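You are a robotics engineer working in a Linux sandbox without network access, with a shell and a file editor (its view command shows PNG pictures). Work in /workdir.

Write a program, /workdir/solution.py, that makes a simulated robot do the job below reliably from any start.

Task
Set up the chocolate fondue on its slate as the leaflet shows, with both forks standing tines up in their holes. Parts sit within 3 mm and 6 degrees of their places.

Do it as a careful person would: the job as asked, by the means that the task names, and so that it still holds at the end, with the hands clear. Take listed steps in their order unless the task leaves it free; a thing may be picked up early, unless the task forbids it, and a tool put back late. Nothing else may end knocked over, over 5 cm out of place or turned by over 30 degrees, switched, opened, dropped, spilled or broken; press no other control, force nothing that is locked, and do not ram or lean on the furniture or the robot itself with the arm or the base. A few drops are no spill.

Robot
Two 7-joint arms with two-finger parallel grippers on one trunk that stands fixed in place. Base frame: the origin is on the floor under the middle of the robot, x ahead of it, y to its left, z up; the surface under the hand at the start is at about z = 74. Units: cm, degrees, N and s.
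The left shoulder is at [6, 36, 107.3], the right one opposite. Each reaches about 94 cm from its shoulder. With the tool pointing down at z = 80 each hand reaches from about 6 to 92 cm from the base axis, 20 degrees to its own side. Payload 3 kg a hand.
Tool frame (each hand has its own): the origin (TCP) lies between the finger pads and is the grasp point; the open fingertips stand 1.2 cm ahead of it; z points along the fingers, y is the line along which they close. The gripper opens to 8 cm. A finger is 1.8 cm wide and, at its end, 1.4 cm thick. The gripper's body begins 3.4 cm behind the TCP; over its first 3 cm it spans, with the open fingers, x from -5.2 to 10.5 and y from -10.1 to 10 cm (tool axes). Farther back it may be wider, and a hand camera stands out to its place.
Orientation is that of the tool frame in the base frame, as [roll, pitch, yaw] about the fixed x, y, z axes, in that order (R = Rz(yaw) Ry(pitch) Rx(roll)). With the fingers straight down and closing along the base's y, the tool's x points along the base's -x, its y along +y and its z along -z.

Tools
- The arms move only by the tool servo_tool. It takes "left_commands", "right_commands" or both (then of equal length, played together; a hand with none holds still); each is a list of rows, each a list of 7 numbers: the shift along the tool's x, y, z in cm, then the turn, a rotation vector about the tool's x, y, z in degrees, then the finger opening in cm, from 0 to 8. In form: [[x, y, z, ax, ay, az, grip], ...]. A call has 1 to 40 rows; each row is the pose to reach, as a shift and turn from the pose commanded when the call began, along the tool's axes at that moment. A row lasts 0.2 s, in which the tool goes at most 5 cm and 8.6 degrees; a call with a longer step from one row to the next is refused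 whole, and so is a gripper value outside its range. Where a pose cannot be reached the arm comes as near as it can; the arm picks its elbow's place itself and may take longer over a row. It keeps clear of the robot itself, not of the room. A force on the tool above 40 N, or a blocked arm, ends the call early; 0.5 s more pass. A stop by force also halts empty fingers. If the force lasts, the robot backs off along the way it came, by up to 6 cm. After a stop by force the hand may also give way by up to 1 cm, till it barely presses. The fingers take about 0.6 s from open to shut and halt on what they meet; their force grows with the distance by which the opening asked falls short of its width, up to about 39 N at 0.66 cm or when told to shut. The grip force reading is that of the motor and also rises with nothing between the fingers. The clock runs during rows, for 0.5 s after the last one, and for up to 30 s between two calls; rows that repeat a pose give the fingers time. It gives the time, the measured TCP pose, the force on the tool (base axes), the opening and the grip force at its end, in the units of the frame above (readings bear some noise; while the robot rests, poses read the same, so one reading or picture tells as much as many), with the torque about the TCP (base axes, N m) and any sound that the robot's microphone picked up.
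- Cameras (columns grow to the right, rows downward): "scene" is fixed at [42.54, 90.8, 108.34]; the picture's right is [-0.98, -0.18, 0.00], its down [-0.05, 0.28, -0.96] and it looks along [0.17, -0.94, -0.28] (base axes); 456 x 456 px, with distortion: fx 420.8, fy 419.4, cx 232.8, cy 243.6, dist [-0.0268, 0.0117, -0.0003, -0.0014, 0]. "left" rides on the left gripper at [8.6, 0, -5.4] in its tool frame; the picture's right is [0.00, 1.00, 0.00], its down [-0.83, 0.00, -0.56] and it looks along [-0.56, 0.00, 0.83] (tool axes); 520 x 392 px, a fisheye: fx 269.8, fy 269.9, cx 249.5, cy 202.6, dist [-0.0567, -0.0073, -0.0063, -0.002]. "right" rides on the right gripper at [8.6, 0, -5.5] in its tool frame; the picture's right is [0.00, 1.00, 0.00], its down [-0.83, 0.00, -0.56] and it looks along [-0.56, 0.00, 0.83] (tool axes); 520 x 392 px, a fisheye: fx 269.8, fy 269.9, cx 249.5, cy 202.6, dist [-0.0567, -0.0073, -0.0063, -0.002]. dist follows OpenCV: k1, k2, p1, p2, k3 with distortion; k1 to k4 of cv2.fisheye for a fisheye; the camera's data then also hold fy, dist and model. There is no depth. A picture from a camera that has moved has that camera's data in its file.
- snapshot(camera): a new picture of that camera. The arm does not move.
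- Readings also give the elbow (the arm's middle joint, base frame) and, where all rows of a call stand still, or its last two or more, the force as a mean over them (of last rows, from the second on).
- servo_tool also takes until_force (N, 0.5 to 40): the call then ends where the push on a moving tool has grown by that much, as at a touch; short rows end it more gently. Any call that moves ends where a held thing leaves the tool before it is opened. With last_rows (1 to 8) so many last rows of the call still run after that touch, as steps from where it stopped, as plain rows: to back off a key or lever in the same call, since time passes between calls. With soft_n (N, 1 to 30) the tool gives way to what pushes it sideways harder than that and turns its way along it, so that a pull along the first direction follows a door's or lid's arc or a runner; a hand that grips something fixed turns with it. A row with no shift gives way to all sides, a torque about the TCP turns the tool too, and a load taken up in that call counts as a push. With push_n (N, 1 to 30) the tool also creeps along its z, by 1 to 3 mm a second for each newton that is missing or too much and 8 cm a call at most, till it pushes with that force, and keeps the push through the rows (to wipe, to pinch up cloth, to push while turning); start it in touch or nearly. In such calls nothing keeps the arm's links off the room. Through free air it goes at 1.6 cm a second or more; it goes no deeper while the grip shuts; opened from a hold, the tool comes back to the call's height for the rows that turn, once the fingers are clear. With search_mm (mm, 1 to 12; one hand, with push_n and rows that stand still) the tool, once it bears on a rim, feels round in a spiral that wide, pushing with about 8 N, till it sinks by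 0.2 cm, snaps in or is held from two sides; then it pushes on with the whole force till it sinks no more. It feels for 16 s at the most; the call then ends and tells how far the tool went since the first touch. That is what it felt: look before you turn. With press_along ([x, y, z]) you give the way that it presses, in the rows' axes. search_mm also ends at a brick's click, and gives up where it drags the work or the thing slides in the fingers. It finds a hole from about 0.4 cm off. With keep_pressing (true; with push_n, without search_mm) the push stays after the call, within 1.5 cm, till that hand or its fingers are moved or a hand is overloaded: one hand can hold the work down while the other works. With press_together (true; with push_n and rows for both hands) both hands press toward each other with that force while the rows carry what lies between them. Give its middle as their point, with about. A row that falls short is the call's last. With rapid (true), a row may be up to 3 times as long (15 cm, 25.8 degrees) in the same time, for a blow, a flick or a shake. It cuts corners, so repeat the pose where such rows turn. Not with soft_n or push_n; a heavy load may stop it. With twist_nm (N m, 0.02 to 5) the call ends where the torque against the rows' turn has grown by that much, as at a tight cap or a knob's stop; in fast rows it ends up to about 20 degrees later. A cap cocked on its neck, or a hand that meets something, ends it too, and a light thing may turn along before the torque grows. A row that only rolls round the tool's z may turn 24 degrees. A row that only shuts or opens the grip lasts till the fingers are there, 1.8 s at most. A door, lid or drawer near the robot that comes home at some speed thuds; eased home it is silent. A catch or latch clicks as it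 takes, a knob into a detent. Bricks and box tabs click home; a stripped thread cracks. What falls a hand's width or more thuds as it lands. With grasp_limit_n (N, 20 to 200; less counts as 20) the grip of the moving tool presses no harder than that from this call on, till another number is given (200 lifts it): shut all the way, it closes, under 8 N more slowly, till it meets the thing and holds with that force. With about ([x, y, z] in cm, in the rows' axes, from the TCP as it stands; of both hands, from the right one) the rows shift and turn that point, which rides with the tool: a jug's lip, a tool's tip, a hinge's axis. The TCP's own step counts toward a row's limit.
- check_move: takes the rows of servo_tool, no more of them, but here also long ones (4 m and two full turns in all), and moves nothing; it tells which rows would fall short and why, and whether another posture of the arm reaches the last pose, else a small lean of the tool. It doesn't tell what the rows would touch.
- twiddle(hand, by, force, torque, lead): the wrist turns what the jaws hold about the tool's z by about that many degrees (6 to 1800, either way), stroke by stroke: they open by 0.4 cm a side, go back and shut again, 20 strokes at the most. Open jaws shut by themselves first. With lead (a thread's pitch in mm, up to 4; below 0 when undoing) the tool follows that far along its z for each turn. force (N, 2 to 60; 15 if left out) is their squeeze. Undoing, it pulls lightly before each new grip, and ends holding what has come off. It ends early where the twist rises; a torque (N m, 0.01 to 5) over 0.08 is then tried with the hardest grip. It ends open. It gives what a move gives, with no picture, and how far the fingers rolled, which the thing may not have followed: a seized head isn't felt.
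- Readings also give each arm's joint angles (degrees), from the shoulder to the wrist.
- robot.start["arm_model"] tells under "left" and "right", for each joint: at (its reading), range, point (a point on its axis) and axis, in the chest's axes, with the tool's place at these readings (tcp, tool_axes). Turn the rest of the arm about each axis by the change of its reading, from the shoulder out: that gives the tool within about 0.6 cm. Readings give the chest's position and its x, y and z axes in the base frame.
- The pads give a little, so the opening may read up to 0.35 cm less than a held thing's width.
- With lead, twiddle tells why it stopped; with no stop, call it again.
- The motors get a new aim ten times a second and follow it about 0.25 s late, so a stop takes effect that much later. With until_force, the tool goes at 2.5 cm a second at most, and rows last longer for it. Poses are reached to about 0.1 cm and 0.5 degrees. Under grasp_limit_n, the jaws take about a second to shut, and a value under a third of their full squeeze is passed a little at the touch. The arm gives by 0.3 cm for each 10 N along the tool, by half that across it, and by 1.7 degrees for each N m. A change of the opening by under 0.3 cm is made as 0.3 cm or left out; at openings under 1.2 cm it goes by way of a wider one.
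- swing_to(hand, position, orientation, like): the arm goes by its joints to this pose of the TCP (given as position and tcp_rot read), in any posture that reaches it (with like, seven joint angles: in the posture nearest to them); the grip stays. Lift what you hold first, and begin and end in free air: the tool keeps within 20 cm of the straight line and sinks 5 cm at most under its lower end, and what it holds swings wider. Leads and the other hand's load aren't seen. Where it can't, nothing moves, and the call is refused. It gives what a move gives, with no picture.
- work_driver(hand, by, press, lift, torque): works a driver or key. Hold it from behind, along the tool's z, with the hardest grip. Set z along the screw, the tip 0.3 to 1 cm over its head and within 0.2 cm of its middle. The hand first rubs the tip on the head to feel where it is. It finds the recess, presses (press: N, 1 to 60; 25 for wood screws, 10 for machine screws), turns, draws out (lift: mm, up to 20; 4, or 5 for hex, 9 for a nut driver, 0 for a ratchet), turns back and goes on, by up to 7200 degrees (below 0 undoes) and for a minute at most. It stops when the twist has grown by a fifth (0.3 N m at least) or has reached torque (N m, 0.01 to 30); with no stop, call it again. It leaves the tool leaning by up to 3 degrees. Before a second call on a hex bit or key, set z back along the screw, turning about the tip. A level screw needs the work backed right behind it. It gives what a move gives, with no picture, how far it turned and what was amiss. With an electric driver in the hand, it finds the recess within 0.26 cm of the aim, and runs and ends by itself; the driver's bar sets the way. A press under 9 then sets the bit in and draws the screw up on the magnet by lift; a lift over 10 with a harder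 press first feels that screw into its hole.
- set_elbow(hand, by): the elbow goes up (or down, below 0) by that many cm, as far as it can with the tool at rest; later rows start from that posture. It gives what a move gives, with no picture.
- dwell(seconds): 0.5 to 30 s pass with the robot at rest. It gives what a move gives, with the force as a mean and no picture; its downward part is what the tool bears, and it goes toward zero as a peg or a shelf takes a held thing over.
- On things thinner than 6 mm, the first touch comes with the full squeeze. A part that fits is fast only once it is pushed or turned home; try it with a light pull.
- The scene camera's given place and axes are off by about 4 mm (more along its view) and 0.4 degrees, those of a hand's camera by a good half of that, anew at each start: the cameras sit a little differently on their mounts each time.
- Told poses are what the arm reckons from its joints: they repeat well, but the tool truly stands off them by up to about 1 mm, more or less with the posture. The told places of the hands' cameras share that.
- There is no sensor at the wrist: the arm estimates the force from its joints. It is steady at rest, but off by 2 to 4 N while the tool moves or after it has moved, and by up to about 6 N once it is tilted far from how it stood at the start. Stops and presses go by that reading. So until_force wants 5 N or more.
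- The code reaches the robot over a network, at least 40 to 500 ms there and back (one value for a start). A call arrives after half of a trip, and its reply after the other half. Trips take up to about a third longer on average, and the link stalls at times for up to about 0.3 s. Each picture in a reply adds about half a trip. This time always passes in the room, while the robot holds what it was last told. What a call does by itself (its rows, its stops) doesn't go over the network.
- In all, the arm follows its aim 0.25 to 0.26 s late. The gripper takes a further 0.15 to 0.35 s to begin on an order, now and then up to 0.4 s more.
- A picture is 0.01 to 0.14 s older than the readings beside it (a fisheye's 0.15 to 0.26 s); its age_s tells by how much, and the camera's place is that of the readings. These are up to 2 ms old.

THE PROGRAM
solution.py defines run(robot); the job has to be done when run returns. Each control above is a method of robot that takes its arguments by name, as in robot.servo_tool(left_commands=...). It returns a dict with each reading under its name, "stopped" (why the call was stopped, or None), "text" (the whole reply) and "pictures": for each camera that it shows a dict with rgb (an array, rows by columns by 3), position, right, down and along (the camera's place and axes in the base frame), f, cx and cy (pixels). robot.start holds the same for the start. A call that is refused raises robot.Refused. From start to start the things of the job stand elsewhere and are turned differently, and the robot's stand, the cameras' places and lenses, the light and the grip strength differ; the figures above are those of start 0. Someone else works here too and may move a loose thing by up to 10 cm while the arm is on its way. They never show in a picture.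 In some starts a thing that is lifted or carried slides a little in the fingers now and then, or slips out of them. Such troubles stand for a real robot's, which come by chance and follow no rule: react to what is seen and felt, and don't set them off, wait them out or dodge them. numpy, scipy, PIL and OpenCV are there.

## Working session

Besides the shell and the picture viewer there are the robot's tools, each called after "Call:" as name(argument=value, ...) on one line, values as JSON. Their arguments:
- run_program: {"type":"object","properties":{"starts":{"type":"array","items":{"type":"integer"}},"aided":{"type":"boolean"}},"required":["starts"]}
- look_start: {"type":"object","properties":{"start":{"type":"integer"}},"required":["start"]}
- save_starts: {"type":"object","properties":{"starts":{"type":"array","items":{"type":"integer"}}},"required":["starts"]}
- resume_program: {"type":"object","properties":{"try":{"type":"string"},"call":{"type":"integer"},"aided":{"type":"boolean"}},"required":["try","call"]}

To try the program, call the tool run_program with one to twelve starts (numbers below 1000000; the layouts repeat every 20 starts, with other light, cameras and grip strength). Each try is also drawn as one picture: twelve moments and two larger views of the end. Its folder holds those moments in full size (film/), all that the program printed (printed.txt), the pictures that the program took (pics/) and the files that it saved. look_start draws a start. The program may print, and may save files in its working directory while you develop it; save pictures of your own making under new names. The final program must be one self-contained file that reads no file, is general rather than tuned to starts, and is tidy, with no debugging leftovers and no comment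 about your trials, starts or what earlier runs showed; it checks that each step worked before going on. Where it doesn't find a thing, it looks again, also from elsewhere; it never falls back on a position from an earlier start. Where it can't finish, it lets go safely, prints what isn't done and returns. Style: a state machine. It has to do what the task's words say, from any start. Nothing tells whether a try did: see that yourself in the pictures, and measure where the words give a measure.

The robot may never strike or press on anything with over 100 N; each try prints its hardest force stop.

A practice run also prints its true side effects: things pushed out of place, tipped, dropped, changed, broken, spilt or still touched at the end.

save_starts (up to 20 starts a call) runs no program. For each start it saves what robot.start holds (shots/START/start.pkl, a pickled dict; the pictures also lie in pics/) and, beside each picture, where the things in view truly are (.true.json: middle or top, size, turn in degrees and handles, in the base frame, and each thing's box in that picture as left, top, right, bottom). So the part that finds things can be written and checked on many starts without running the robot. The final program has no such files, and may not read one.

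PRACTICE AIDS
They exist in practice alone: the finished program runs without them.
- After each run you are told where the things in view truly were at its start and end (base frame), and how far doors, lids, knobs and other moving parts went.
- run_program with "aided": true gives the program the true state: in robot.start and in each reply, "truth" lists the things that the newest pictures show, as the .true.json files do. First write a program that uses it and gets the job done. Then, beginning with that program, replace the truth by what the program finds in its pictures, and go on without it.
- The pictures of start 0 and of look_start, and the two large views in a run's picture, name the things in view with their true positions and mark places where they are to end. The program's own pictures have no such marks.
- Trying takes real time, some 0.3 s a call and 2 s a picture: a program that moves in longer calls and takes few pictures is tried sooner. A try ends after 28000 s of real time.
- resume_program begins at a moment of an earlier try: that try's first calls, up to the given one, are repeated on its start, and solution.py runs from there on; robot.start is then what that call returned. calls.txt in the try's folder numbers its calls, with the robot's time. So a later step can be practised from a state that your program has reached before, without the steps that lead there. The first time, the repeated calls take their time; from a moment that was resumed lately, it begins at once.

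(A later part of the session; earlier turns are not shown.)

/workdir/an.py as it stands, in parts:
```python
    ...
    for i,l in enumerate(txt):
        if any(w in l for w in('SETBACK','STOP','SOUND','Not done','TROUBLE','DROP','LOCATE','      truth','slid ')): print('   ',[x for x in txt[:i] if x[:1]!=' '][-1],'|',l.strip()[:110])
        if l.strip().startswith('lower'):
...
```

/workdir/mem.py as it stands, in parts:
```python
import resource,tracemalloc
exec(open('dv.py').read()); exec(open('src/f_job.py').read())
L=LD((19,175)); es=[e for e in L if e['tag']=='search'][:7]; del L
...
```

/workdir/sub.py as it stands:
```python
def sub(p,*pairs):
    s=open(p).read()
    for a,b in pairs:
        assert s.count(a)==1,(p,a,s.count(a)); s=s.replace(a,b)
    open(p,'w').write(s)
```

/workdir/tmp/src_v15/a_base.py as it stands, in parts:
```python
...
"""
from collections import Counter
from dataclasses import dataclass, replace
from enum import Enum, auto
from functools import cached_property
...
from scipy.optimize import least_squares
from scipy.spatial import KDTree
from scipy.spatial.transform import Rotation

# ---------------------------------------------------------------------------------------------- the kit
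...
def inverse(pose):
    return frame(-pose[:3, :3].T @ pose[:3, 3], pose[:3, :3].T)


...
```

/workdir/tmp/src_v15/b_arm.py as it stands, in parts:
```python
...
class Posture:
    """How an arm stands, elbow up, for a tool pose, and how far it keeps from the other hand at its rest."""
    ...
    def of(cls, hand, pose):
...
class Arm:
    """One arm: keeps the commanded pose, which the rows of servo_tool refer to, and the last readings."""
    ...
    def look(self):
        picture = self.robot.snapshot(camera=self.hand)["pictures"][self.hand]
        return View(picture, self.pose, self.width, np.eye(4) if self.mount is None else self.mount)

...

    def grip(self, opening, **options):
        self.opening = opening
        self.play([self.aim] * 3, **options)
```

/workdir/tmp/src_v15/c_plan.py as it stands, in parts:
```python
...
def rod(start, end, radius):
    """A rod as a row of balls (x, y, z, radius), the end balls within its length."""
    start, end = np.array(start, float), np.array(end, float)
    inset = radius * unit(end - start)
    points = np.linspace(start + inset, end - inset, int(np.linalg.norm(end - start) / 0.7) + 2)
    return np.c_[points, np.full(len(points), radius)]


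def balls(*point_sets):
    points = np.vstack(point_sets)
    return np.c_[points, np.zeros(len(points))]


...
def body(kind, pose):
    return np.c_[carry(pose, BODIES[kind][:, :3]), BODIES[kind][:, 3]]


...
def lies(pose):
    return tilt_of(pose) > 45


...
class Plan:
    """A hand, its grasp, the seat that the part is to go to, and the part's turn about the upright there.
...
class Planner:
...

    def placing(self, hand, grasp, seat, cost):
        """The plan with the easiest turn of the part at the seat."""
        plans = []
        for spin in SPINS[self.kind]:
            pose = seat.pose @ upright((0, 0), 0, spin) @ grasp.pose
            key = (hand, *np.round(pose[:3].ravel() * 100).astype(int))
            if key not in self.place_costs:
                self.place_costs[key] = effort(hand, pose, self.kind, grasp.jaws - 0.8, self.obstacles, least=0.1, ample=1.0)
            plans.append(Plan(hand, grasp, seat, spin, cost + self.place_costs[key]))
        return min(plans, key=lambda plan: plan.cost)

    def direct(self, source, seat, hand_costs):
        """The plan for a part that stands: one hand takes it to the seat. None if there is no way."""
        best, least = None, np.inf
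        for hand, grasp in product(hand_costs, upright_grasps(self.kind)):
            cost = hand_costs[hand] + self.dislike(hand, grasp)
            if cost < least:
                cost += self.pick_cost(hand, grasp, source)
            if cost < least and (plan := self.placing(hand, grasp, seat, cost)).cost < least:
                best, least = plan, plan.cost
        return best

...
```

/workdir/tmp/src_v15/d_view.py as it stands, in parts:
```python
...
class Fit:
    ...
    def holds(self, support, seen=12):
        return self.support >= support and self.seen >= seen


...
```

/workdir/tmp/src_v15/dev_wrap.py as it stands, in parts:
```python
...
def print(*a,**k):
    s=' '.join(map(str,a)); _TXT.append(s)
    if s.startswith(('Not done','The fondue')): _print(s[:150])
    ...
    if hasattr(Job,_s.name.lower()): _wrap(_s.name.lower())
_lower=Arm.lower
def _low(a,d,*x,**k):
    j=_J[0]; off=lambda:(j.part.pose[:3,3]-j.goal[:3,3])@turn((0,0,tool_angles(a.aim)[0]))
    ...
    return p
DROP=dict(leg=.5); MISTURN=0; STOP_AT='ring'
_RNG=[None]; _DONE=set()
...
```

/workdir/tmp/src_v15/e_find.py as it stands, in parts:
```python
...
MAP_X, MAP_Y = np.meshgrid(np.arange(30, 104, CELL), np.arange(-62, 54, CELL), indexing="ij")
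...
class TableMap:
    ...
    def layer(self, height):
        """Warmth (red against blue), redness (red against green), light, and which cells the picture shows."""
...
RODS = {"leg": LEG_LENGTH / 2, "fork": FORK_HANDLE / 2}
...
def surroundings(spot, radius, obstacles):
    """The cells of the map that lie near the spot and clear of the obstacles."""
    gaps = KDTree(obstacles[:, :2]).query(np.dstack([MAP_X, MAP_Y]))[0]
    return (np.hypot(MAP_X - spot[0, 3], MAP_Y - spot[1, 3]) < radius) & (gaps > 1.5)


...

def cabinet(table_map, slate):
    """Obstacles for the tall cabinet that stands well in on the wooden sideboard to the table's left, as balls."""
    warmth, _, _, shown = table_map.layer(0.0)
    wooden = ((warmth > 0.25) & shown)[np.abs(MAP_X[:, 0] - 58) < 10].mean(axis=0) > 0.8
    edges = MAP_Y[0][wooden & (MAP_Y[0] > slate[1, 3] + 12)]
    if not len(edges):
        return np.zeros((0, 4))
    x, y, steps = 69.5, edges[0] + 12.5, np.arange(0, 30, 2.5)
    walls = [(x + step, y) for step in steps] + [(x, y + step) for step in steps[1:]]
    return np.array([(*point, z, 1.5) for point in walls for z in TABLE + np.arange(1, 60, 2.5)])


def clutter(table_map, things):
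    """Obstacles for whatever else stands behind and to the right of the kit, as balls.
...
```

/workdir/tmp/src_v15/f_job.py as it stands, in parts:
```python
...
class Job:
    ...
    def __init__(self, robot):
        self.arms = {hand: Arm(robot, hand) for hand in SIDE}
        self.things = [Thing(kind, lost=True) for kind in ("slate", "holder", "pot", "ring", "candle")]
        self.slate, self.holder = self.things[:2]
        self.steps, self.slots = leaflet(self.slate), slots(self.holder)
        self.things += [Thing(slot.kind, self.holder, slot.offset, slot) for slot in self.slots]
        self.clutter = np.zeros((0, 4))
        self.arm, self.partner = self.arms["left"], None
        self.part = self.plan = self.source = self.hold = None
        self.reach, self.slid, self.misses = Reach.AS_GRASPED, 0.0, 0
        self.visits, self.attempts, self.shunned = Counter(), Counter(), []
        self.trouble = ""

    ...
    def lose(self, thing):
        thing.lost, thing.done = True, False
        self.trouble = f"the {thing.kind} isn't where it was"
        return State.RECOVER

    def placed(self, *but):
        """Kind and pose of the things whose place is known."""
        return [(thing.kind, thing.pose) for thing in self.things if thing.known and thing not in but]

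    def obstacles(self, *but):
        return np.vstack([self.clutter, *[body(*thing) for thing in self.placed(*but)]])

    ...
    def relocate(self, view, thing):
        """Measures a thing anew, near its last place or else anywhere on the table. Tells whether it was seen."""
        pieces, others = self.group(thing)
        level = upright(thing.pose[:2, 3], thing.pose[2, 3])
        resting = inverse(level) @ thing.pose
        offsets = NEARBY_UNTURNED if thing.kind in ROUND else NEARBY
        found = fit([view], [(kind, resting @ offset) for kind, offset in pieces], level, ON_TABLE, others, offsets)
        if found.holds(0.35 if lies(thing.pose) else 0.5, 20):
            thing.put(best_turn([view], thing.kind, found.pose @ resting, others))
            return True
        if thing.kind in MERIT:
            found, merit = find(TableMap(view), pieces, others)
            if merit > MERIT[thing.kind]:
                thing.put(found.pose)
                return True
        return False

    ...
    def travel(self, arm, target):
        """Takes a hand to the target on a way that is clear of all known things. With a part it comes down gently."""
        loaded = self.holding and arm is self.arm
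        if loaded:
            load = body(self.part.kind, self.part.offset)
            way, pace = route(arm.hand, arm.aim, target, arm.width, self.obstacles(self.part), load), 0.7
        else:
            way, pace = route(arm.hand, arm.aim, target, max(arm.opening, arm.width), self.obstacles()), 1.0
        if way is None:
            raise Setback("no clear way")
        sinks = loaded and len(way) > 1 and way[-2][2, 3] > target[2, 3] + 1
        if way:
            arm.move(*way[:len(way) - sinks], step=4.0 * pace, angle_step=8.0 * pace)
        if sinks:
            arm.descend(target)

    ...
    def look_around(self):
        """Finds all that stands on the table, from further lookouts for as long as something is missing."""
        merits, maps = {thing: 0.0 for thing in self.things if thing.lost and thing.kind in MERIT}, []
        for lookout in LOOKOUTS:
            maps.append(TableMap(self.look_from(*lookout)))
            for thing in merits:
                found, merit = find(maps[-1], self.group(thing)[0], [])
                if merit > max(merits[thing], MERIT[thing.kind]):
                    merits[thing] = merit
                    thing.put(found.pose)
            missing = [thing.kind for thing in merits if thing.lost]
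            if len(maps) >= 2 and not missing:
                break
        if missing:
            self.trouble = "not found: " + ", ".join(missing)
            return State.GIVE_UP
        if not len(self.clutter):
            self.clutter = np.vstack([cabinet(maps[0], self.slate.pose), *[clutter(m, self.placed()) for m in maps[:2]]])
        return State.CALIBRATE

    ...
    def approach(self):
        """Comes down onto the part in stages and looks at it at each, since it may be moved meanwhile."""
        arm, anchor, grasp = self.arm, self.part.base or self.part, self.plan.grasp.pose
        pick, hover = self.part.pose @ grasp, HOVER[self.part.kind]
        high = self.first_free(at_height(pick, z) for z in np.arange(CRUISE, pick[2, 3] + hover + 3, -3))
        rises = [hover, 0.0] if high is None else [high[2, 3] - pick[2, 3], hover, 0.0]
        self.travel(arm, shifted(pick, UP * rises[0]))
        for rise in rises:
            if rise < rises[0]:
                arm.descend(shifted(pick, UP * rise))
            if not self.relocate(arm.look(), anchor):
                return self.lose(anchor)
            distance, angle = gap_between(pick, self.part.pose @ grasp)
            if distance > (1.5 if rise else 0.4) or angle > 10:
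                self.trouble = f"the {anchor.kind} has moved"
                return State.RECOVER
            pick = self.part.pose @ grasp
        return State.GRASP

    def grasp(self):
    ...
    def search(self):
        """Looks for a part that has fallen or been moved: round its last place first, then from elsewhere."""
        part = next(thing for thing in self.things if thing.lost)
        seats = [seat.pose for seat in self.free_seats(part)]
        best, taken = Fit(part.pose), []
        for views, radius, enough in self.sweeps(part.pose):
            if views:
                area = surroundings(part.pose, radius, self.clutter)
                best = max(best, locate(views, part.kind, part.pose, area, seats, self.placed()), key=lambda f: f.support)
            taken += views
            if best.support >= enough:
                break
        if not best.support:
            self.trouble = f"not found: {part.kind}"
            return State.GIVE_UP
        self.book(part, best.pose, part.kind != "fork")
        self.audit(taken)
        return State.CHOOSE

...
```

View /workdir/tmp/a.png

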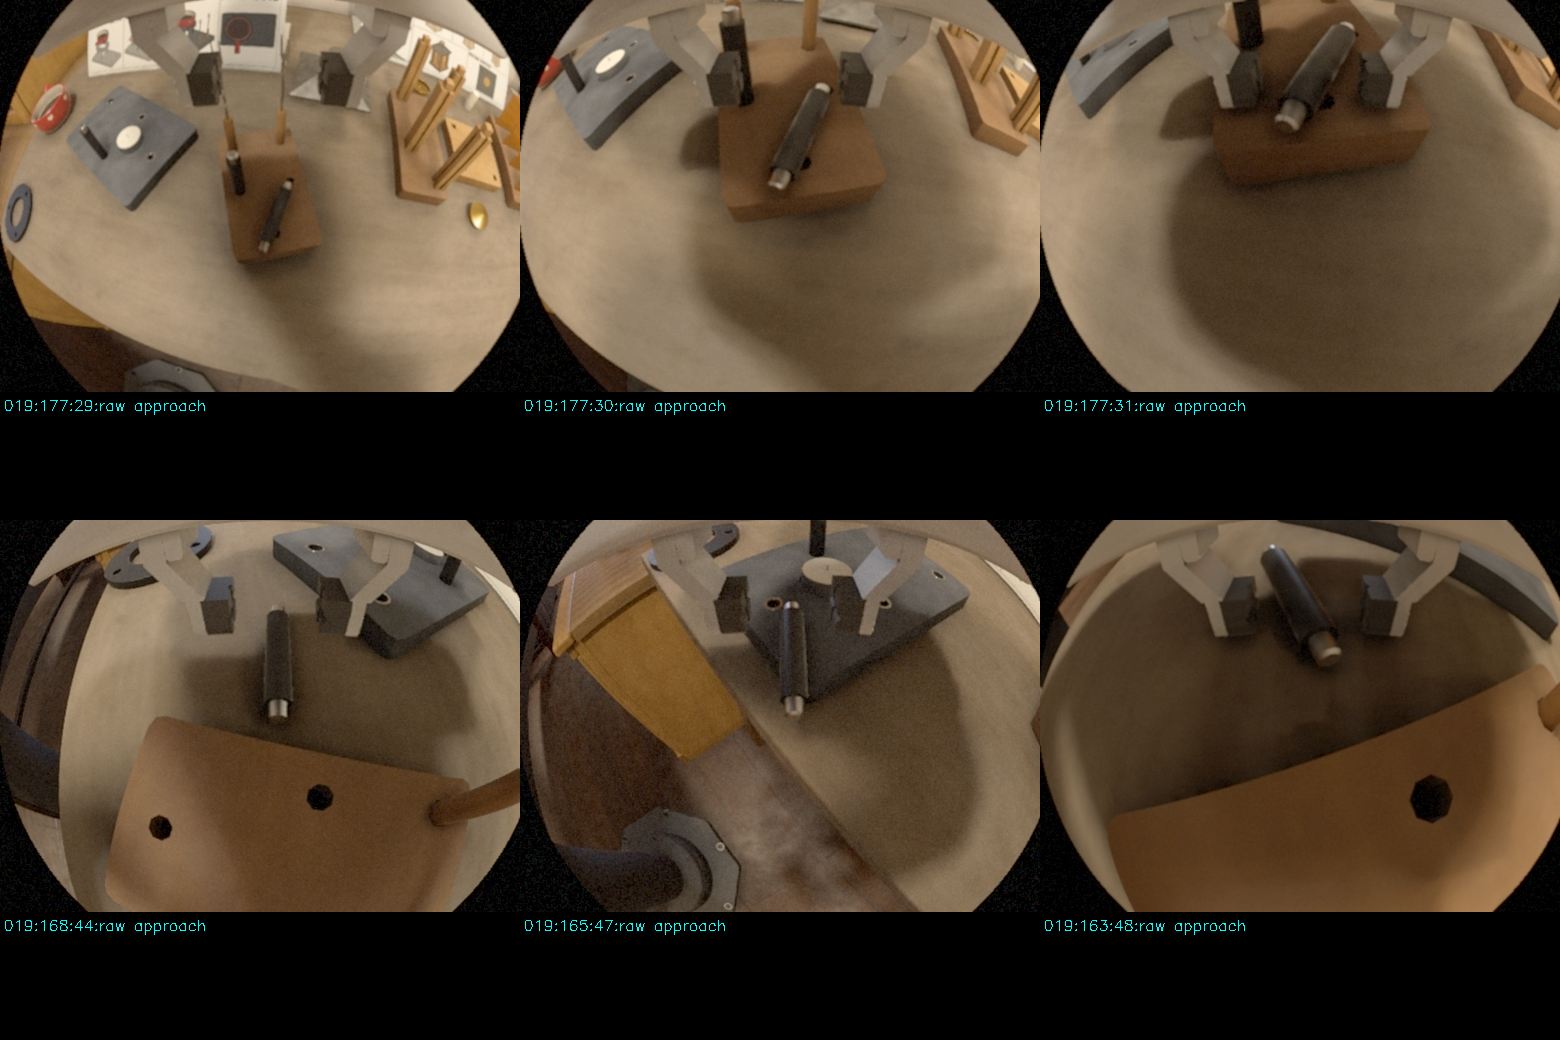

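```bash
cd /workdir && python - <<'P'
from sub import sub
sub('src/b_arm.py',('''    def grip(self, opening, **options):''','''    def raise_elbow(self):
        """Brings the elbow back up, if wide turns of the tool have let it sink."""
        sunk = Posture.of(self.hand, self.pose).elbow[2] - self.reply[self.hand + "_elbow"][2]
        if sunk > 8:
            with suppress(self.robot.Refused):
                self.reply = self.robot.set_elbow(hand=self.hand, by=float(sunk))
                self.aim = self.pose

    def grip(self, opening, **options):'''))
sub('src/a_base.py',('from collections import Counter\n','from collections import Counter\nfrom contextlib import suppress\n'))
sub('src/c_plan.py',('''    def placing(self, hand, grasp, seat, cost):''','''    def swings_free(self, grasp, source):
        """Whether a lying rod has the room to turn square to the fingers as they shut."""
        beside = self.obstacles[np.abs(self.obstacles[:, 2] - source[2, 3] - 1.0) < 1.4]
        rods = [body(self.kind, pose) for pose in (source, source @ grasp.pose @ inverse(grasp.square))]
        before, after = (np.min(cdist(beside[:, :2], rod[:, :2]) - beside[:, 3:] - rod[:, 3], initial=0.3) for rod in rods)
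        return after > before - 0.01

    def placing(self, hand, grasp, seat, cost):'''),
('''                if cost < least:
                    best, least = Plan(''','''                if cost < least and self.swings_free(grasp, source):
                    best, least = Plan('''))
sub('src/a_base.py',('from scipy.spatial import KDTree\n','from scipy.spatial import KDTree\nfrom scipy.spatial.distance import cdist\n'))
sub('src/e_find.py',('''def cabinet(table_map, slate):
    """Obstacles for the tall cabinet that stands well in on the wooden sideboard to the table's left, as balls."""
    warmth, _, _, shown = table_map.layer(0.0)
    wooden = ((warmth > 0.25) & shown)[np.abs(MAP_X[:, 0] - 58) < 10].mean(axis=0) > 0.8
    edges = MAP_Y[0][wooden & (MAP_Y[0] > slate[1, 3] + 12)]
    if not len(edges):
        return np.zeros((0, 4))
    x, y, steps = 69.5, edges[0] + 12.5, np.arange(0, 30, 2.5)
''','''def left_edge(table_map, slate):
    """The y at which the table meets the wooden sideboard to its left, or that of the map's end."""
    warmth, _, _, shown = table_map.layer(0.0)
    wooden = ((warmth > 0.25) & shown)[np.abs(MAP_X[:, 0] - 58) < 10].mean(axis=0) > 0.8
    return MAP_Y[0][wooden & (MAP_Y[0] > slate[1, 3] + 12)].min(initial=MAP_Y.max())


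def cabinet(edge):
    """Obstacles for the tall cabinet that stands well in on the sideboard, as balls."""
    x, y, steps = 69.5, edge + 12.5, np.arange(0, 30, 2.5)
'''))
sub('src/f_job.py',
('''            self.clutter = np.vstack([cabinet(maps[0], self.slate.pose), *[clutter(m, self.placed()) for m in maps[:2]]])''',
'''            self.edge = left_edge(maps[0], self.slate.pose)
            self.clutter = np.vstack([cabinet(self.edge), *[clutter(table_map, self.placed()) for table_map in maps[:2]]])'''),
('''        self.clutter = np.zeros((0, 4))
''','''        self.edge, self.clutter = None, np.zeros((0, 4))
'''),
('''area = surroundings(part.pose, radius, self.clutter)''','''area = surroundings(part.pose, radius, self.clutter) & (MAP_Y < self.edge + 4)'''),
('''found.holds(0.35 if lies(thing.pose) else 0.5, 20)''','''found.holds(0.3 if thing.kind in RODS else 0.5, 20)'''),
('''        """Comes down onto the part in stages and looks at it at each, since it may be moved meanwhile."""''',
'''        """Comes down onto the part in stages and looks at it at each, since it may be moved meanwhile.

        A lying rod isn't looked at from the last, where it is deep in the hand's shadow.
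        """'''),
('''            if not self.relocate(arm.look(), anchor):
                return self.lose(anchor)
''','''            if not rise and lies(self.part.pose):
                break
            if not self.relocate(arm.look(), anchor):
                return self.lose(anchor)
'''),
('''        loaded = self.holding and arm is self.arm
''','''        arm.raise_elbow()
        loaded = self.holding and arm is self.arm
'''))
sub('src/dev_wrap.py',('''_lower=Arm.lower
''','''_re=Arm.raise_elbow
def _rel(a):
    f=lambda:Posture.of(a.hand,a.pose).elbow[2]-a.reply[a.hand+'_elbow'][2]
    s=f(); _re(a)
    if abs(s)>4: print('    ELBOW',a.hand,round(s,1),round(f(),1))
Arm.raise_elbow=_rel
_lower=Arm.lower
'''),("DROP=dict(leg=.5); MISTURN=0; STOP_AT='ring'","DROP=dict(leg=.3,fork=.6); MISTURN=0; STOP_AT=None"))
sub('an.py',("'slid ')","'slid ','ELBOW')"))
P
./build.sh dev; python mc3.py leg 80; python mc3.py fork 60
```

```text
leg [0.85 0.85 0.26 0.03] {0: (25, array([0.76, 0.76, 0.2 , 0.  ])), 2: (36, array([0.92, 0.92, 0.19, 0.06])), 2.6: (19, array([0.84, 0.84, 0.47, 0.  ]))} 1.3405212581157684
fork [0.83 0.83 0.22 0.  ] {0: (15, array([0.8 , 0.8 , 0.07, 0.  ])), 2: (30, array([0.77, 0.77, 0.3 , 0.  ])), 2.6: (15, array([1. , 1. , 0.2, 0. ]))} 0.881688408056895
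```

Call:
run_program(starts=[180,181,182,183,184,185,186,187,188,189], aided=true)

```text
start 180: the program ran to its end; ended at 735 s after 346 calls; force stops 0; side effects: none; picture: runs/020_start180/film.png
truly, at the start (base frame, cm): fondue slate middle [69.2, 9.4, 75.0], turned -32.0 degrees; warmer leg middle [60.9, -7.2, 79.6], turned -75.0 degrees; warmer leg middle [62.3, -12.6, 79.6], turned -75.0 degrees; warmer leg middle [56.3, -11.3, 79.6], turned -75.0 degrees; fondue fork middle [66.3, -5.8, 83.3], turned -75.0 degrees; fondue fork middle [67.7, -11.2, 83.3], turned -75.0 degrees; warmer candle middle [47.4, 6.8, 74.9], turned 64.0 degrees; warmer ring middle [51.9, 32.3, 74.5], turned -15.0 degrees; fondue pot middle [70.8, 29.7, 76.9], turned 97.0 degrees; grooved post middle [71.0, -33.4, 82.1], turned 180.0 degrees; grooved post middle [66.0, -37.4, 82.1], turned 90.0 degrees; fork holder middle [61.6, -9.9, 75.3], turned -75.0 degrees; grooved post middle [76.0, -37.4, 82.1], turned 90.0 degrees; grooved post middle [81.0, -33.4, 82.1], turned 90.0 degrees; post holder middle [73.5, -35.4, 75.2], turned -90.0 degrees; lamp roof middle [83.5, -22.2, 77.3], turned -92.0 degrees
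truly, at the end (base frame, cm): fondue slate middle [69.2, 9.4, 75.0], turned -32.0 degrees; warmer leg middle [70.3, 13.4, 79.0], turned -2.0 degrees; warmer leg middle [66.1, 6.6, 79.0], turned -77.0 degrees; warmer leg middle [62.4, 13.7, 79.0], turned 136.0 degrees; fondue fork middle [74.3, 2.0, 82.7], turned -32.0 degrees; fondue fork middle [76.5, -2.7, 82.1], turned -53.0 degrees; warmer candle middle [66.2, 11.3, 76.3], turned 62.0 degrees; warmer ring middle [66.2, 11.2, 82.5], turned -33.0 degrees; fondue pot middle [64.8, 9.0, 85.2], turned -32.0 degrees; grooved post middle [66.0, -37.4, 82.1], turned 90.0 degrees; grooved post middle [71.0, -33.4, 82.1], turned 180.0 degrees; chimney cap middle [63.3, -46.8, 75.0], turned -90.0 degrees; grooved post middle [76.0, -37.4, 82.1], turned 90.0 degrees
Not done: fork 1 (no hand can get at the fork).

start 181: the program ran to its end; ended at 830 s after 427 calls; force stops 0; side effects: none; picture: runs/020_start181/film.png
truly, at the start (base frame, cm): fondue slate middle [61.0, 1.1, 75.0], turned 158.0 degrees; warmer leg middle [66.4, -15.9, 79.6], turned -118.0 degrees; warmer leg middle [63.8, -20.9, 79.6], turned -118.0 degrees; warmer leg middle [60.3, -15.8, 79.6], turned -118.0 degrees; fondue fork middle [71.3, -18.5, 83.3], turned -118.0 degrees; fondue fork middle [68.7, -23.5, 83.3], turned -118.0 degrees; warmer candle middle [81.7, -0.9, 74.9], turned 73.0 degrees; warmer ring middle [55.4, 20.8, 74.5], turned -115.0 degrees; fondue pot middle [76.0, 20.9, 76.9], turned 86.0 degrees; fork holder middle [65.1, -18.4, 75.3], turned -118.0 degrees; grooved post middle [76.0, -38.4, 82.1], turned 180.0 degrees; grooved post middle [71.0, -42.4, 82.1], turned 90.0 degrees; grooved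 post middle [81.0, -42.4, 82.1], turned 90.0 degrees; grooved post middle [86.0, -38.4, 82.1], turned 90.0 degrees; post holder middle [78.5, -40.4, 75.2], turned -90.0 degrees; lamp roof middle [88.5, -27.2, 77.3], turned -92.0 degrees
truly, at the end (base frame, cm): fondue slate middle [61.0, 1.1, 75.0], turned 158.0 degrees; warmer leg middle [68.6, -1.9, 79.0], turned -70.0 degrees; warmer leg middle [63.6, 4.4, 79.0], turned -55.0 degrees; warmer leg middle [60.7, -3.1, 79.0], turned -37.0 degrees; fondue fork middle [52.0, 0.9, 82.7], turned 159.0 degrees; fondue fork middle [54.7, 7.3, 82.7], turned 159.0 degrees; warmer candle middle [64.4, -0.2, 76.3], turned 127.0 degrees; warmer ring middle [64.4, -0.2, 82.5], turned -82.0 degrees; fondue pot middle [65.4, 2.3, 85.2], turned 158.0 degrees; grooved post middle [71.0, -42.4, 82.1], turned 90.0 degrees; grooved post middle [76.0, -38.4, 82.1], turned 180.0 degrees; fork holder middle [65.4, -18.2, 75.3], turned -118.0 degrees
The fondue is set up.

start 182: the program ran to its end; ended at 695 s after 316 calls; force stops 0; side effects: none; picture: runs/020_start182/film.png
truly, at the start (base frame, cm): fondue slate middle [65.0, 0.8, 75.0], turned -79.0 degrees; warmer leg middle [63.7, -17.6, 79.6], turned -106.0 degrees; warmer leg middle [62.2, -23.0, 79.6], turned -106.0 degrees; warmer leg middle [57.7, -18.8, 79.6], turned -106.0 degrees; fondue fork middle [69.0, -19.2, 83.3], turned -106.0 degrees; fondue fork middle [67.4, -24.5, 83.3], turned -106.0 degrees; warmer candle middle [50.7, -8.4, 74.9], turned 14.0 degrees; warmer ring middle [50.7, 24.4, 74.5], turned -112.0 degrees; fondue pot middle [70.3, 21.9, 76.9], turned -175.0 degrees; grooved post middle [66.0, -42.4, 82.1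], turned 90.0 degrees; fork holder middle [62.9, -20.3, 75.3], turned -106.0 degrees; grooved post middle [71.0, -38.4, 82.1], turned 180.0 degrees; grooved post middle [76.0, -42.4, 82.1], turned 90.0 degrees; chimney cap middle [63.3, -51.8, 75.0], turned -90.0 degrees; post holder middle [73.5, -40.4, 75.2], turned -90.0 degrees; grooved post middle [81.0, -38.4, 82.1], turned 90.0 degrees
truly, at the end (base frame, cm): fondue slate middle [65.0, 0.8, 75.0], turned -79.0 degrees; warmer leg middle [63.5, 8.8, 79.0], turned -17.0 degrees; warmer leg middle [60.9, 1.2, 79.0], turned -67.0 degrees; warmer leg middle [68.7, 2.7, 79.0], turned -34.0 degrees; fondue fork middle [70.0, -6.7, 82.7], turned -79.0 degrees; fondue fork middle [63.1, -8.0, 82.7], turned -79.0 degrees; warmer candle middle [64.4, 4.2, 76.3], turned 25.0 degrees; warmer ring middle [64.3, 4.2, 82.5], turned 161.0 degrees; fondue pot middle [61.9, 3.8, 85.2], turned -79.0 degrees; grooved post middle [66.0, -42.4, 82.1], turned 90.0 degrees; grooved post middle [71.0, -38.4, 82.1], turned 180.0 degrees; fork holder middle [62.9, -20.3, 75.3], turned -106.0 degrees; chimney cap middle [63.3, -51.8, 75.0], turned -90.0 degrees; grooved post middle [76.0, -42.4, 82.1], turned 90.0 degrees
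The fondue is set up.

start 183: the program ran to its end; ended at 554 s after 286 calls; force stops 0; side effects: none; picture: runs/020_start183/film.png
truly, at the start (base frame, cm): fondue slate middle [72.3, -0.5, 75.0], turned 156.0 degrees; warmer leg middle [66.8, -20.3, 79.6], turned -65.0 degrees; warmer leg middle [69.2, -25.3, 79.6], turned -65.0 degrees; warmer leg middle [63.0, -25.1, 79.6], turned -65.0 degrees; fondue fork middle [71.8, -17.9, 83.3], turned -65.0 degrees; fondue fork middle [74.2, -23.0, 83.3], turned -65.0 degrees; warmer candle middle [52.0, 1.4, 74.9], turned 66.0 degrees; warmer ring middle [60.5, 18.2, 74.5], turned -92.0 degrees; fondue pot middle [77.0, 18.7, 76.9], turned -92.0 degrees; fork holder middle [68.0, -22.8, 75.3], turned -65.0 degrees; grooved post middle [71.0, -47.4, 82.1], turned 90.0 degrees; grooved post middle [76.0, -43.4, 82.1], turned 180.0 degrees; grooved post middle [81.0, -47.4, 82.1], turned 90.0 degrees; grooved post middle [86.0, -43.4, 82.1], turned 90.0 degrees; post holder middle [78.5, -45.4, 75.2], turned -90.0 degrees; chimney cap middle [68.3, -56.8, 75.0], turned -90.0 degrees
truly, at the end (base frame, cm): fondue slate middle [72.3, -0.5, 75.0], turned 156.0 degrees; warmer leg middle [75.0, 2.7, 79.0], turned -24.0 degrees; warmer leg middle [79.7, -3.8, 79.0], turned -99.0 degrees; warmer leg middle [71.8, -4.6, 79.0], turned -39.0 degrees; fondue fork middle [63.3, -0.3, 82.7], turned 157.0 degrees; fondue fork middle [66.2, 6.1, 82.7], turned 155.0 degrees; warmer candle middle [75.5, -1.9, 76.3], turned -167.0 degrees; warmer ring middle [75.5, -1.9, 82.5], turned -83.0 degrees; fondue pot middle [76.6, 0.5, 85.2], turned 156.0 degrees; grooved post middle [71.0, -47.4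, 82.1], turned 90.0 degrees; fork holder middle [68.0, -22.8, 75.3], turned -65.0 degrees
The fondue is set up.

start 184: the program ran to its end; ended at 1123 s after 472 calls; force stops 0; side effects: none; picture: runs/020_start184/film.png
truly, at the start (base frame, cm): fondue slate middle [72.2, -1.1, 75.0], turned -7.0 degrees; warmer leg middle [57.3, -16.3, 79.6], turned -88.0 degrees; warmer leg middle [57.5, -21.9, 79.6], turned -88.0 degrees; warmer leg middle [51.9, -19.3, 79.6], turned -88.0 degrees; fondue fork middle [62.8, -16.0, 83.3], turned -88.0 degrees; fondue fork middle [63.0, -21.6, 83.3], turned -88.0 degrees; warmer candle middle [55.6, -2.5, 74.9], turned 71.0 degrees; warmer ring middle [53.7, 26.2, 74.5], turned -52.0 degrees; fondue pot middle [72.3, 18.0, 76.9], turned 171.0 degrees; grooved post middle [71.0, -38.4, 82.1], turned 180.0 degrees; grooved post middle [66.0, -42.4, 82.1], turned 90.0 degrees; fork holder middle [57.4, -19.1, 75.3], turned -88.0 degrees; grooved post middle [76.0, -42.4, 82.1], turned 90.0 degrees; grooved post middle [81.0, -38.4, 82.1], turned 90.0 degrees; post holder middle [73.5, -40.4, 75.2], turned -90.0 degrees; lamp roof middle [83.5, -27.2, 77.3], turned -92.0 degrees
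truly, at the end (base frame, cm): fondue slate middle [72.2, -1.1, 75.0], turned -7.0 degrees; warmer leg middle [70.6, -4.9, 79.0], turned 37.0 degrees; warmer leg middle [64.1, -0.1, 79.0], turned -99.0 degrees; warmer leg middle [71.5, 3.0, 79.0], turned 6.0 degrees; fondue fork middle [80.9, 1.4, 82.7], turned -7.0 degrees; fondue fork middle [80.0, -5.6, 82.7], turned -7.0 degrees; warmer candle middle [68.7, -0.7, 76.3], turned 49.0 degrees; warmer ring middle [68.7, -0.7, 82.5], turned -126.0 degrees; fondue pot middle [68.3, -3.3, 85.2], turned -8.0 degrees; grooved post middle [66.0, -42.4, 82.1], turned 90.0 degrees; fork holder middle [57.4, -19.1, 75.3], turned -87.0 degrees; grooved post middle [71.0, -38.4, 82.1], turned 180.0 degrees; chimney cap middle [63.3, -51.8, 75.0], turned -90.0 degrees; grooved post middle [76.0, -42.4, 82.1], turned 90.0 degrees
The fondue is set up.

start 185: the program ran to its end; ended at 1151 s after 493 calls; force stops 0; side effects: none; picture: runs/020_start185/film.png
truly, at the start (base frame, cm): fondue slate middle [59.1, 2.3, 75.0], turned -3.0 degrees; warmer leg middle [70.4, -20.4, 79.6], turned -99.0 degrees; warmer leg middle [69.6, -26.0, 79.6], turned -99.0 degrees; warmer leg middle [64.6, -22.4, 79.6], turned -99.0 degrees; fondue fork middle [75.9, -21.3, 83.3], turned -99.0 degrees; fondue fork middle [75.0, -26.8, 83.3], turned -99.0 degrees; warmer candle middle [55.1, -15.9, 74.9], turned -109.0 degrees; warmer ring middle [51.7, 21.2, 74.5], turned -90.0 degrees; fondue pot middle [72.1, 22.5, 76.9], turned -94.0 degrees; grooved post middle [71.0, -47.4, 82.1], turned 90.0 degrees; grooved post middle [76.0, -43.4, 82.1], turned 180.0 degrees; fork holder middle [70.0, -23.2, 75.3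], turned -99.0 degrees; grooved post middle [81.0, -47.4, 82.1], turned 90.0 degrees; chimney cap middle [68.3, -56.8, 75.0], turned -90.0 degrees; post holder middle [78.5, -45.4, 75.2], turned -90.0 degrees; grooved post middle [86.0, -43.4, 82.1], turned 90.0 degrees
truly, at the end (base frame, cm): fondue slate middle [59.1, 2.3, 75.0], turned -3.0 degrees; warmer leg middle [58.2, 6.4, 79.0], turned 57.0 degrees; warmer leg middle [51.0, 2.8, 79.0], turned -171.0 degrees; warmer leg middle [57.7, -1.6, 79.0], turned -75.0 degrees; fondue fork middle [67.6, 5.3, 82.7], turned 177.0 degrees; fondue fork middle [67.2, -1.6, 82.7], turned 176.0 degrees; warmer candle middle [55.7, 2.5, 76.3], turned -67.0 degrees; warmer ring middle [55.7, 2.5, 82.5], turned -123.0 degrees; fondue pot middle [55.6, -0.1, 85.2], turned -4.0 degrees; grooved post middle [71.0, -47.4, 82.1], turned 90.0 degrees
The fondue is set up.

start 186: the program ran to its end; ended at 419 s after 169 calls; force stops 0; side effects: none; picture: runs/020_start186/film.png
truly, at the start (base frame, cm): fondue slate middle [65.3, 2.6, 75.0], turned 23.0 degrees; warmer leg middle [66.7, -16.3, 79.6], turned -80.0 degrees; warmer leg middle [67.6, -21.8, 79.6], turned -80.0 degrees; warmer leg middle [61.7, -20.0, 79.6], turned -80.0 degrees; fondue fork middle [72.1, -15.4, 83.3], turned -80.0 degrees; fondue fork middle [73.1, -20.9, 83.3], turned -80.0 degrees; warmer candle middle [48.2, -17.8, 74.9], turned -8.0 degrees; warmer ring middle [55.6, 26.0, 74.5], turned 90.0 degrees; fondue pot middle [72.9, 22.2, 76.9], turned -107.0 degrees; grooved post middle [66.0, -42.4, 82.1], turned 90.0 degrees; grooved post middle [71.0, -38.4, 82.1], turned 180.0 degrees; fork holder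 middle [67.2, -19.1, 75.3], turned -80.0 degrees; grooved post middle [76.0, -42.4, 82.1], turned 90.0 degrees; grooved post middle [81.0, -38.4, 82.1], turned 90.0 degrees; post holder middle [73.5, -40.4, 75.2], turned -90.0 degrees; lamp roof middle [83.5, -27.2, 77.3], turned -92.0 degrees
truly, at the end (base frame, cm): fondue slate middle [65.3, 2.6, 75.0], turned 23.0 degrees; warmer leg middle [62.6, 5.8, 79.0], turned 23.0 degrees; warmer leg middle [84.3, -9.0, 74.7], turned 178.0 degrees; warmer leg middle [65.8, -1.5, 79.0], turned -124.0 degrees; fondue fork middle [72.1, -15.4, 83.3], turned -80.0 degrees; fondue fork middle [73.0, -20.9, 83.3], turned -80.0 degrees; warmer candle middle [62.1, 1.2, 76.3], turned 0.0 degrees; warmer ring middle [55.6, 26.0, 74.5], turned 90.0 degrees; fondue pot middle [72.9, 22.2, 76.9], turned -107.0 degrees; grooved post middle [66.0, -42.4, 82.1], turned 90.0 degrees; grooved post middle [71.0, -38.4, 82.1], turned 180.0 degrees; chimney cap middle [63.3, -51.8, 75.0], turned -90.0 degrees
Not done: leg 2, ring, pot, fork 1, fork 2 (no hand can get at the leg).

start 187: the program ran to its end; ended at 539 s after 264 calls; force stops 0; side effects: none; picture: runs/020_start187/film.png
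truly, at the start (base frame, cm): fondue slate middle [69.0, 2.5, 75.0], turned -8.0 degrees; warmer leg middle [64.4, -19.2, 79.6], turned -63.0 degrees; warmer leg middle [67.0, -24.2, 79.6], turned -63.0 degrees; warmer leg middle [60.8, -24.2, 79.6], turned -63.0 degrees; fondue fork middle [69.3, -16.7, 83.3], turned -63.0 degrees; fondue fork middle [71.9, -21.6, 83.3], turned -63.0 degrees; warmer candle middle [47.6, 4.0, 74.9], turned 143.0 degrees; warmer ring middle [50.3, 21.1, 74.5], turned 90.0 degrees; fondue pot middle [64.1, 21.4, 76.9], turned -176.0 degrees; fork holder middle [65.7, -21.7, 75.3], turned -63.0 degrees; grooved post middle [66.0, -42.4, 82.1], turned 90.0 degrees; grooved post middle [71.0, -38.4, 82.1], turned 180.0 degrees; grooved post middle [76.0, -42.4, 82.1], turned 90.0 degrees; post holder middle [73.5, -40.4, 75.2], turned -90.0 degrees; grooved post middle [81.0, -38.4, 82.1], turned 90.0 degrees; chimney cap middle [63.3, -51.8, 75.0], turned -90.0 degrees
truly, at the end (base frame, cm): fondue slate middle [69.0, 2.5, 75.0], turned -8.0 degrees; warmer leg middle [67.3, -1.3, 79.0], turned -97.0 degrees; warmer leg middle [60.9, 3.6, 79.0], turned -53.0 degrees; warmer leg middle [68.3, 6.6, 79.0], turned -38.0 degrees; fondue fork middle [77.6, 5.5, 84.1], turned -5.0 degrees; fondue fork middle [71.9, -21.6, 83.3], turned -63.0 degrees; warmer candle middle [65.6, 3.0, 76.3], turned 136.0 degrees; warmer ring middle [65.5, 3.0, 82.5], turned -7.0 degrees; fondue pot middle [65.2, 0.4, 85.2], turned -8.0 degrees; grooved post middle [66.0, -42.4, 82.1], turned 90.0 degrees; grooved post middle [71.0, -38.4, 82.1], turned 180.0 degrees; fork holder middle [65.7, -21.7, 75.3], turned -63.0 degrees; chimney cap middle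 [63.3, -51.8, 75.0], turned -90.0 degrees
Not done: fork 1, fork 2 (the arm falls short of its aim).

start 188: the program ran to its end; ended at 659 s after 286 calls; force stops 0; side effects: none; picture: runs/020_start188/film.png
truly, at the start (base frame, cm): fondue slate middle [74.0, 5.1, 75.0], turned -158.0 degrees; warmer leg middle [60.5, -12.5, 79.6], turned -113.0 degrees; warmer leg middle [58.4, -17.7, 79.6], turned -113.0 degrees; warmer leg middle [54.4, -13.0, 79.6], turned -113.0 degrees; fondue fork middle [65.6, -14.6, 83.3], turned -113.0 degrees; fondue fork middle [63.4, -19.8, 83.3], turned -113.0 degrees; warmer candle middle [82.6, 22.1, 74.9], turned 119.0 degrees; warmer ring middle [50.8, 11.6, 74.5], turned 158.0 degrees; fondue pot middle [65.5, 29.3, 76.9], turned -76.0 degrees; fork holder middle [59.4, -15.1, 75.3], turned -113.0 degrees; grooved post middle [71.0, -37.4, 82.1], turned 90.0 degrees; grooved post middle [76.0, -33.4, 82.1], turned 180.0 degrees; grooved post middle [81.0, -37.4, 82.1], turned 90.0 degrees; grooved post middle [86.0, -33.4, 82.1], turned 90.0 degrees; post holder middle [78.5, -35.4, 75.2], turned -90.0 degrees; chimney cap middle [68.3, -46.8, 75.0], turned -90.0 degrees
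truly, at the end (base frame, cm): fondue slate middle [74.0, 5.1, 75.0], turned -158.0 degrees; warmer leg middle [81.5, 8.2, 79.0], turned -82.0 degrees; warmer leg middle [73.6, 9.2, 79.0], turned -146.0 degrees; warmer leg middle [76.6, 1.8, 79.0], turned -115.0 degrees; fondue fork middle [65.0, 5.1, 82.7], turned -158.0 degrees; fondue fork middle [67.7, -1.3, 82.7], turned 22.0 degrees; warmer candle middle [77.3, 6.4, 76.3], turned 66.0 degrees; warmer ring middle [77.3, 6.4, 82.5], turned 82.0 degrees; fondue pot middle [76.3, 8.8, 85.2], turned -157.0 degrees; grooved post middle [71.0, -37.4, 82.1], turned 90.0 degrees; fork holder middle [59.5, -15.0, 75.3], turned -113.0 degrees; grooved post middle [76.0, -33.4, 82.1], turned 180.0 degrees; chimney cap middle [68.3, -46.8, 75.0], turned -90.0 degrees
The fondue is set up.

start 189: the program ran to its end; ended at 472 s after 246 calls; force stops 0; side effects: none; picture: runs/020_start189/film.png
truly, at the start (base frame, cm): fondue slate middle [62.9, 2.3, 75.0], turned -92.0 degrees; warmer leg middle [62.6, -13.8, 79.6], turned -86.0 degrees; warmer leg middle [63.0, -19.4, 79.6], turned -86.0 degrees; warmer leg middle [57.3, -17.0, 79.6], turned -86.0 degrees; fondue fork middle [68.1, -13.5, 83.3], turned -86.0 degrees; fondue fork middle [68.5, -19.0, 83.3], turned -86.0 degrees; warmer candle middle [75.9, 9.3, 74.9], turned 48.0 degrees; warmer ring middle [50.5, 22.8, 74.5], turned 138.0 degrees; fondue pot middle [70.8, 25.1, 76.9], turned 136.0 degrees; fork holder middle [62.8, -16.6, 75.3], turned -86.0 degrees; grooved post middle [66.0, -42.4, 82.1], turned 90.0 degrees; grooved post middle [71.0, -38.4, 82.1], turned 180.0 degrees; grooved post middle [76.0, -42.4,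 82.1], turned 90.0 degrees; post holder middle [73.5, -40.4, 75.2], turned -90.0 degrees; grooved post middle [81.0, -38.4, 82.1], turned 90.0 degrees; chimney cap middle [63.3, -51.8, 75.0], turned -90.0 degrees
truly, at the end (base frame, cm): fondue slate middle [62.9, 2.3, 75.0], turned -92.0 degrees; warmer leg middle [63.2, 10.3, 79.0], turned 28.0 degrees; warmer leg middle [58.9, 3.6, 79.0], turned -48.0 degrees; warmer leg middle [66.9, 3.3, 79.0], turned -33.0 degrees; fondue fork middle [59.0, -5.9, 82.7], turned -93.0 degrees; fondue fork middle [66.0, -6.2, 82.7], turned -92.0 degrees; warmer candle middle [62.9, 5.8, 76.3], turned 31.0 degrees; warmer ring middle [63.0, 5.7, 82.5], turned 148.0 degrees; fondue pot middle [60.4, 5.9, 85.2], turned -93.0 degrees; grooved post middle [66.0, -42.4, 82.1], turned 90.0 degrees; grooved post middle [71.0, -38.4, 82.1], turned 180.0 degrees; chimney cap middle [63.3, -51.8, 75.0], turned -90.0 degrees; fork holder middle [62.8, -16.6, 75.3], turned -86.0 degrees; grooved post middle [76.0, -42.4, 82.1], turned 90.0 degrees
The fondue is set up.
```

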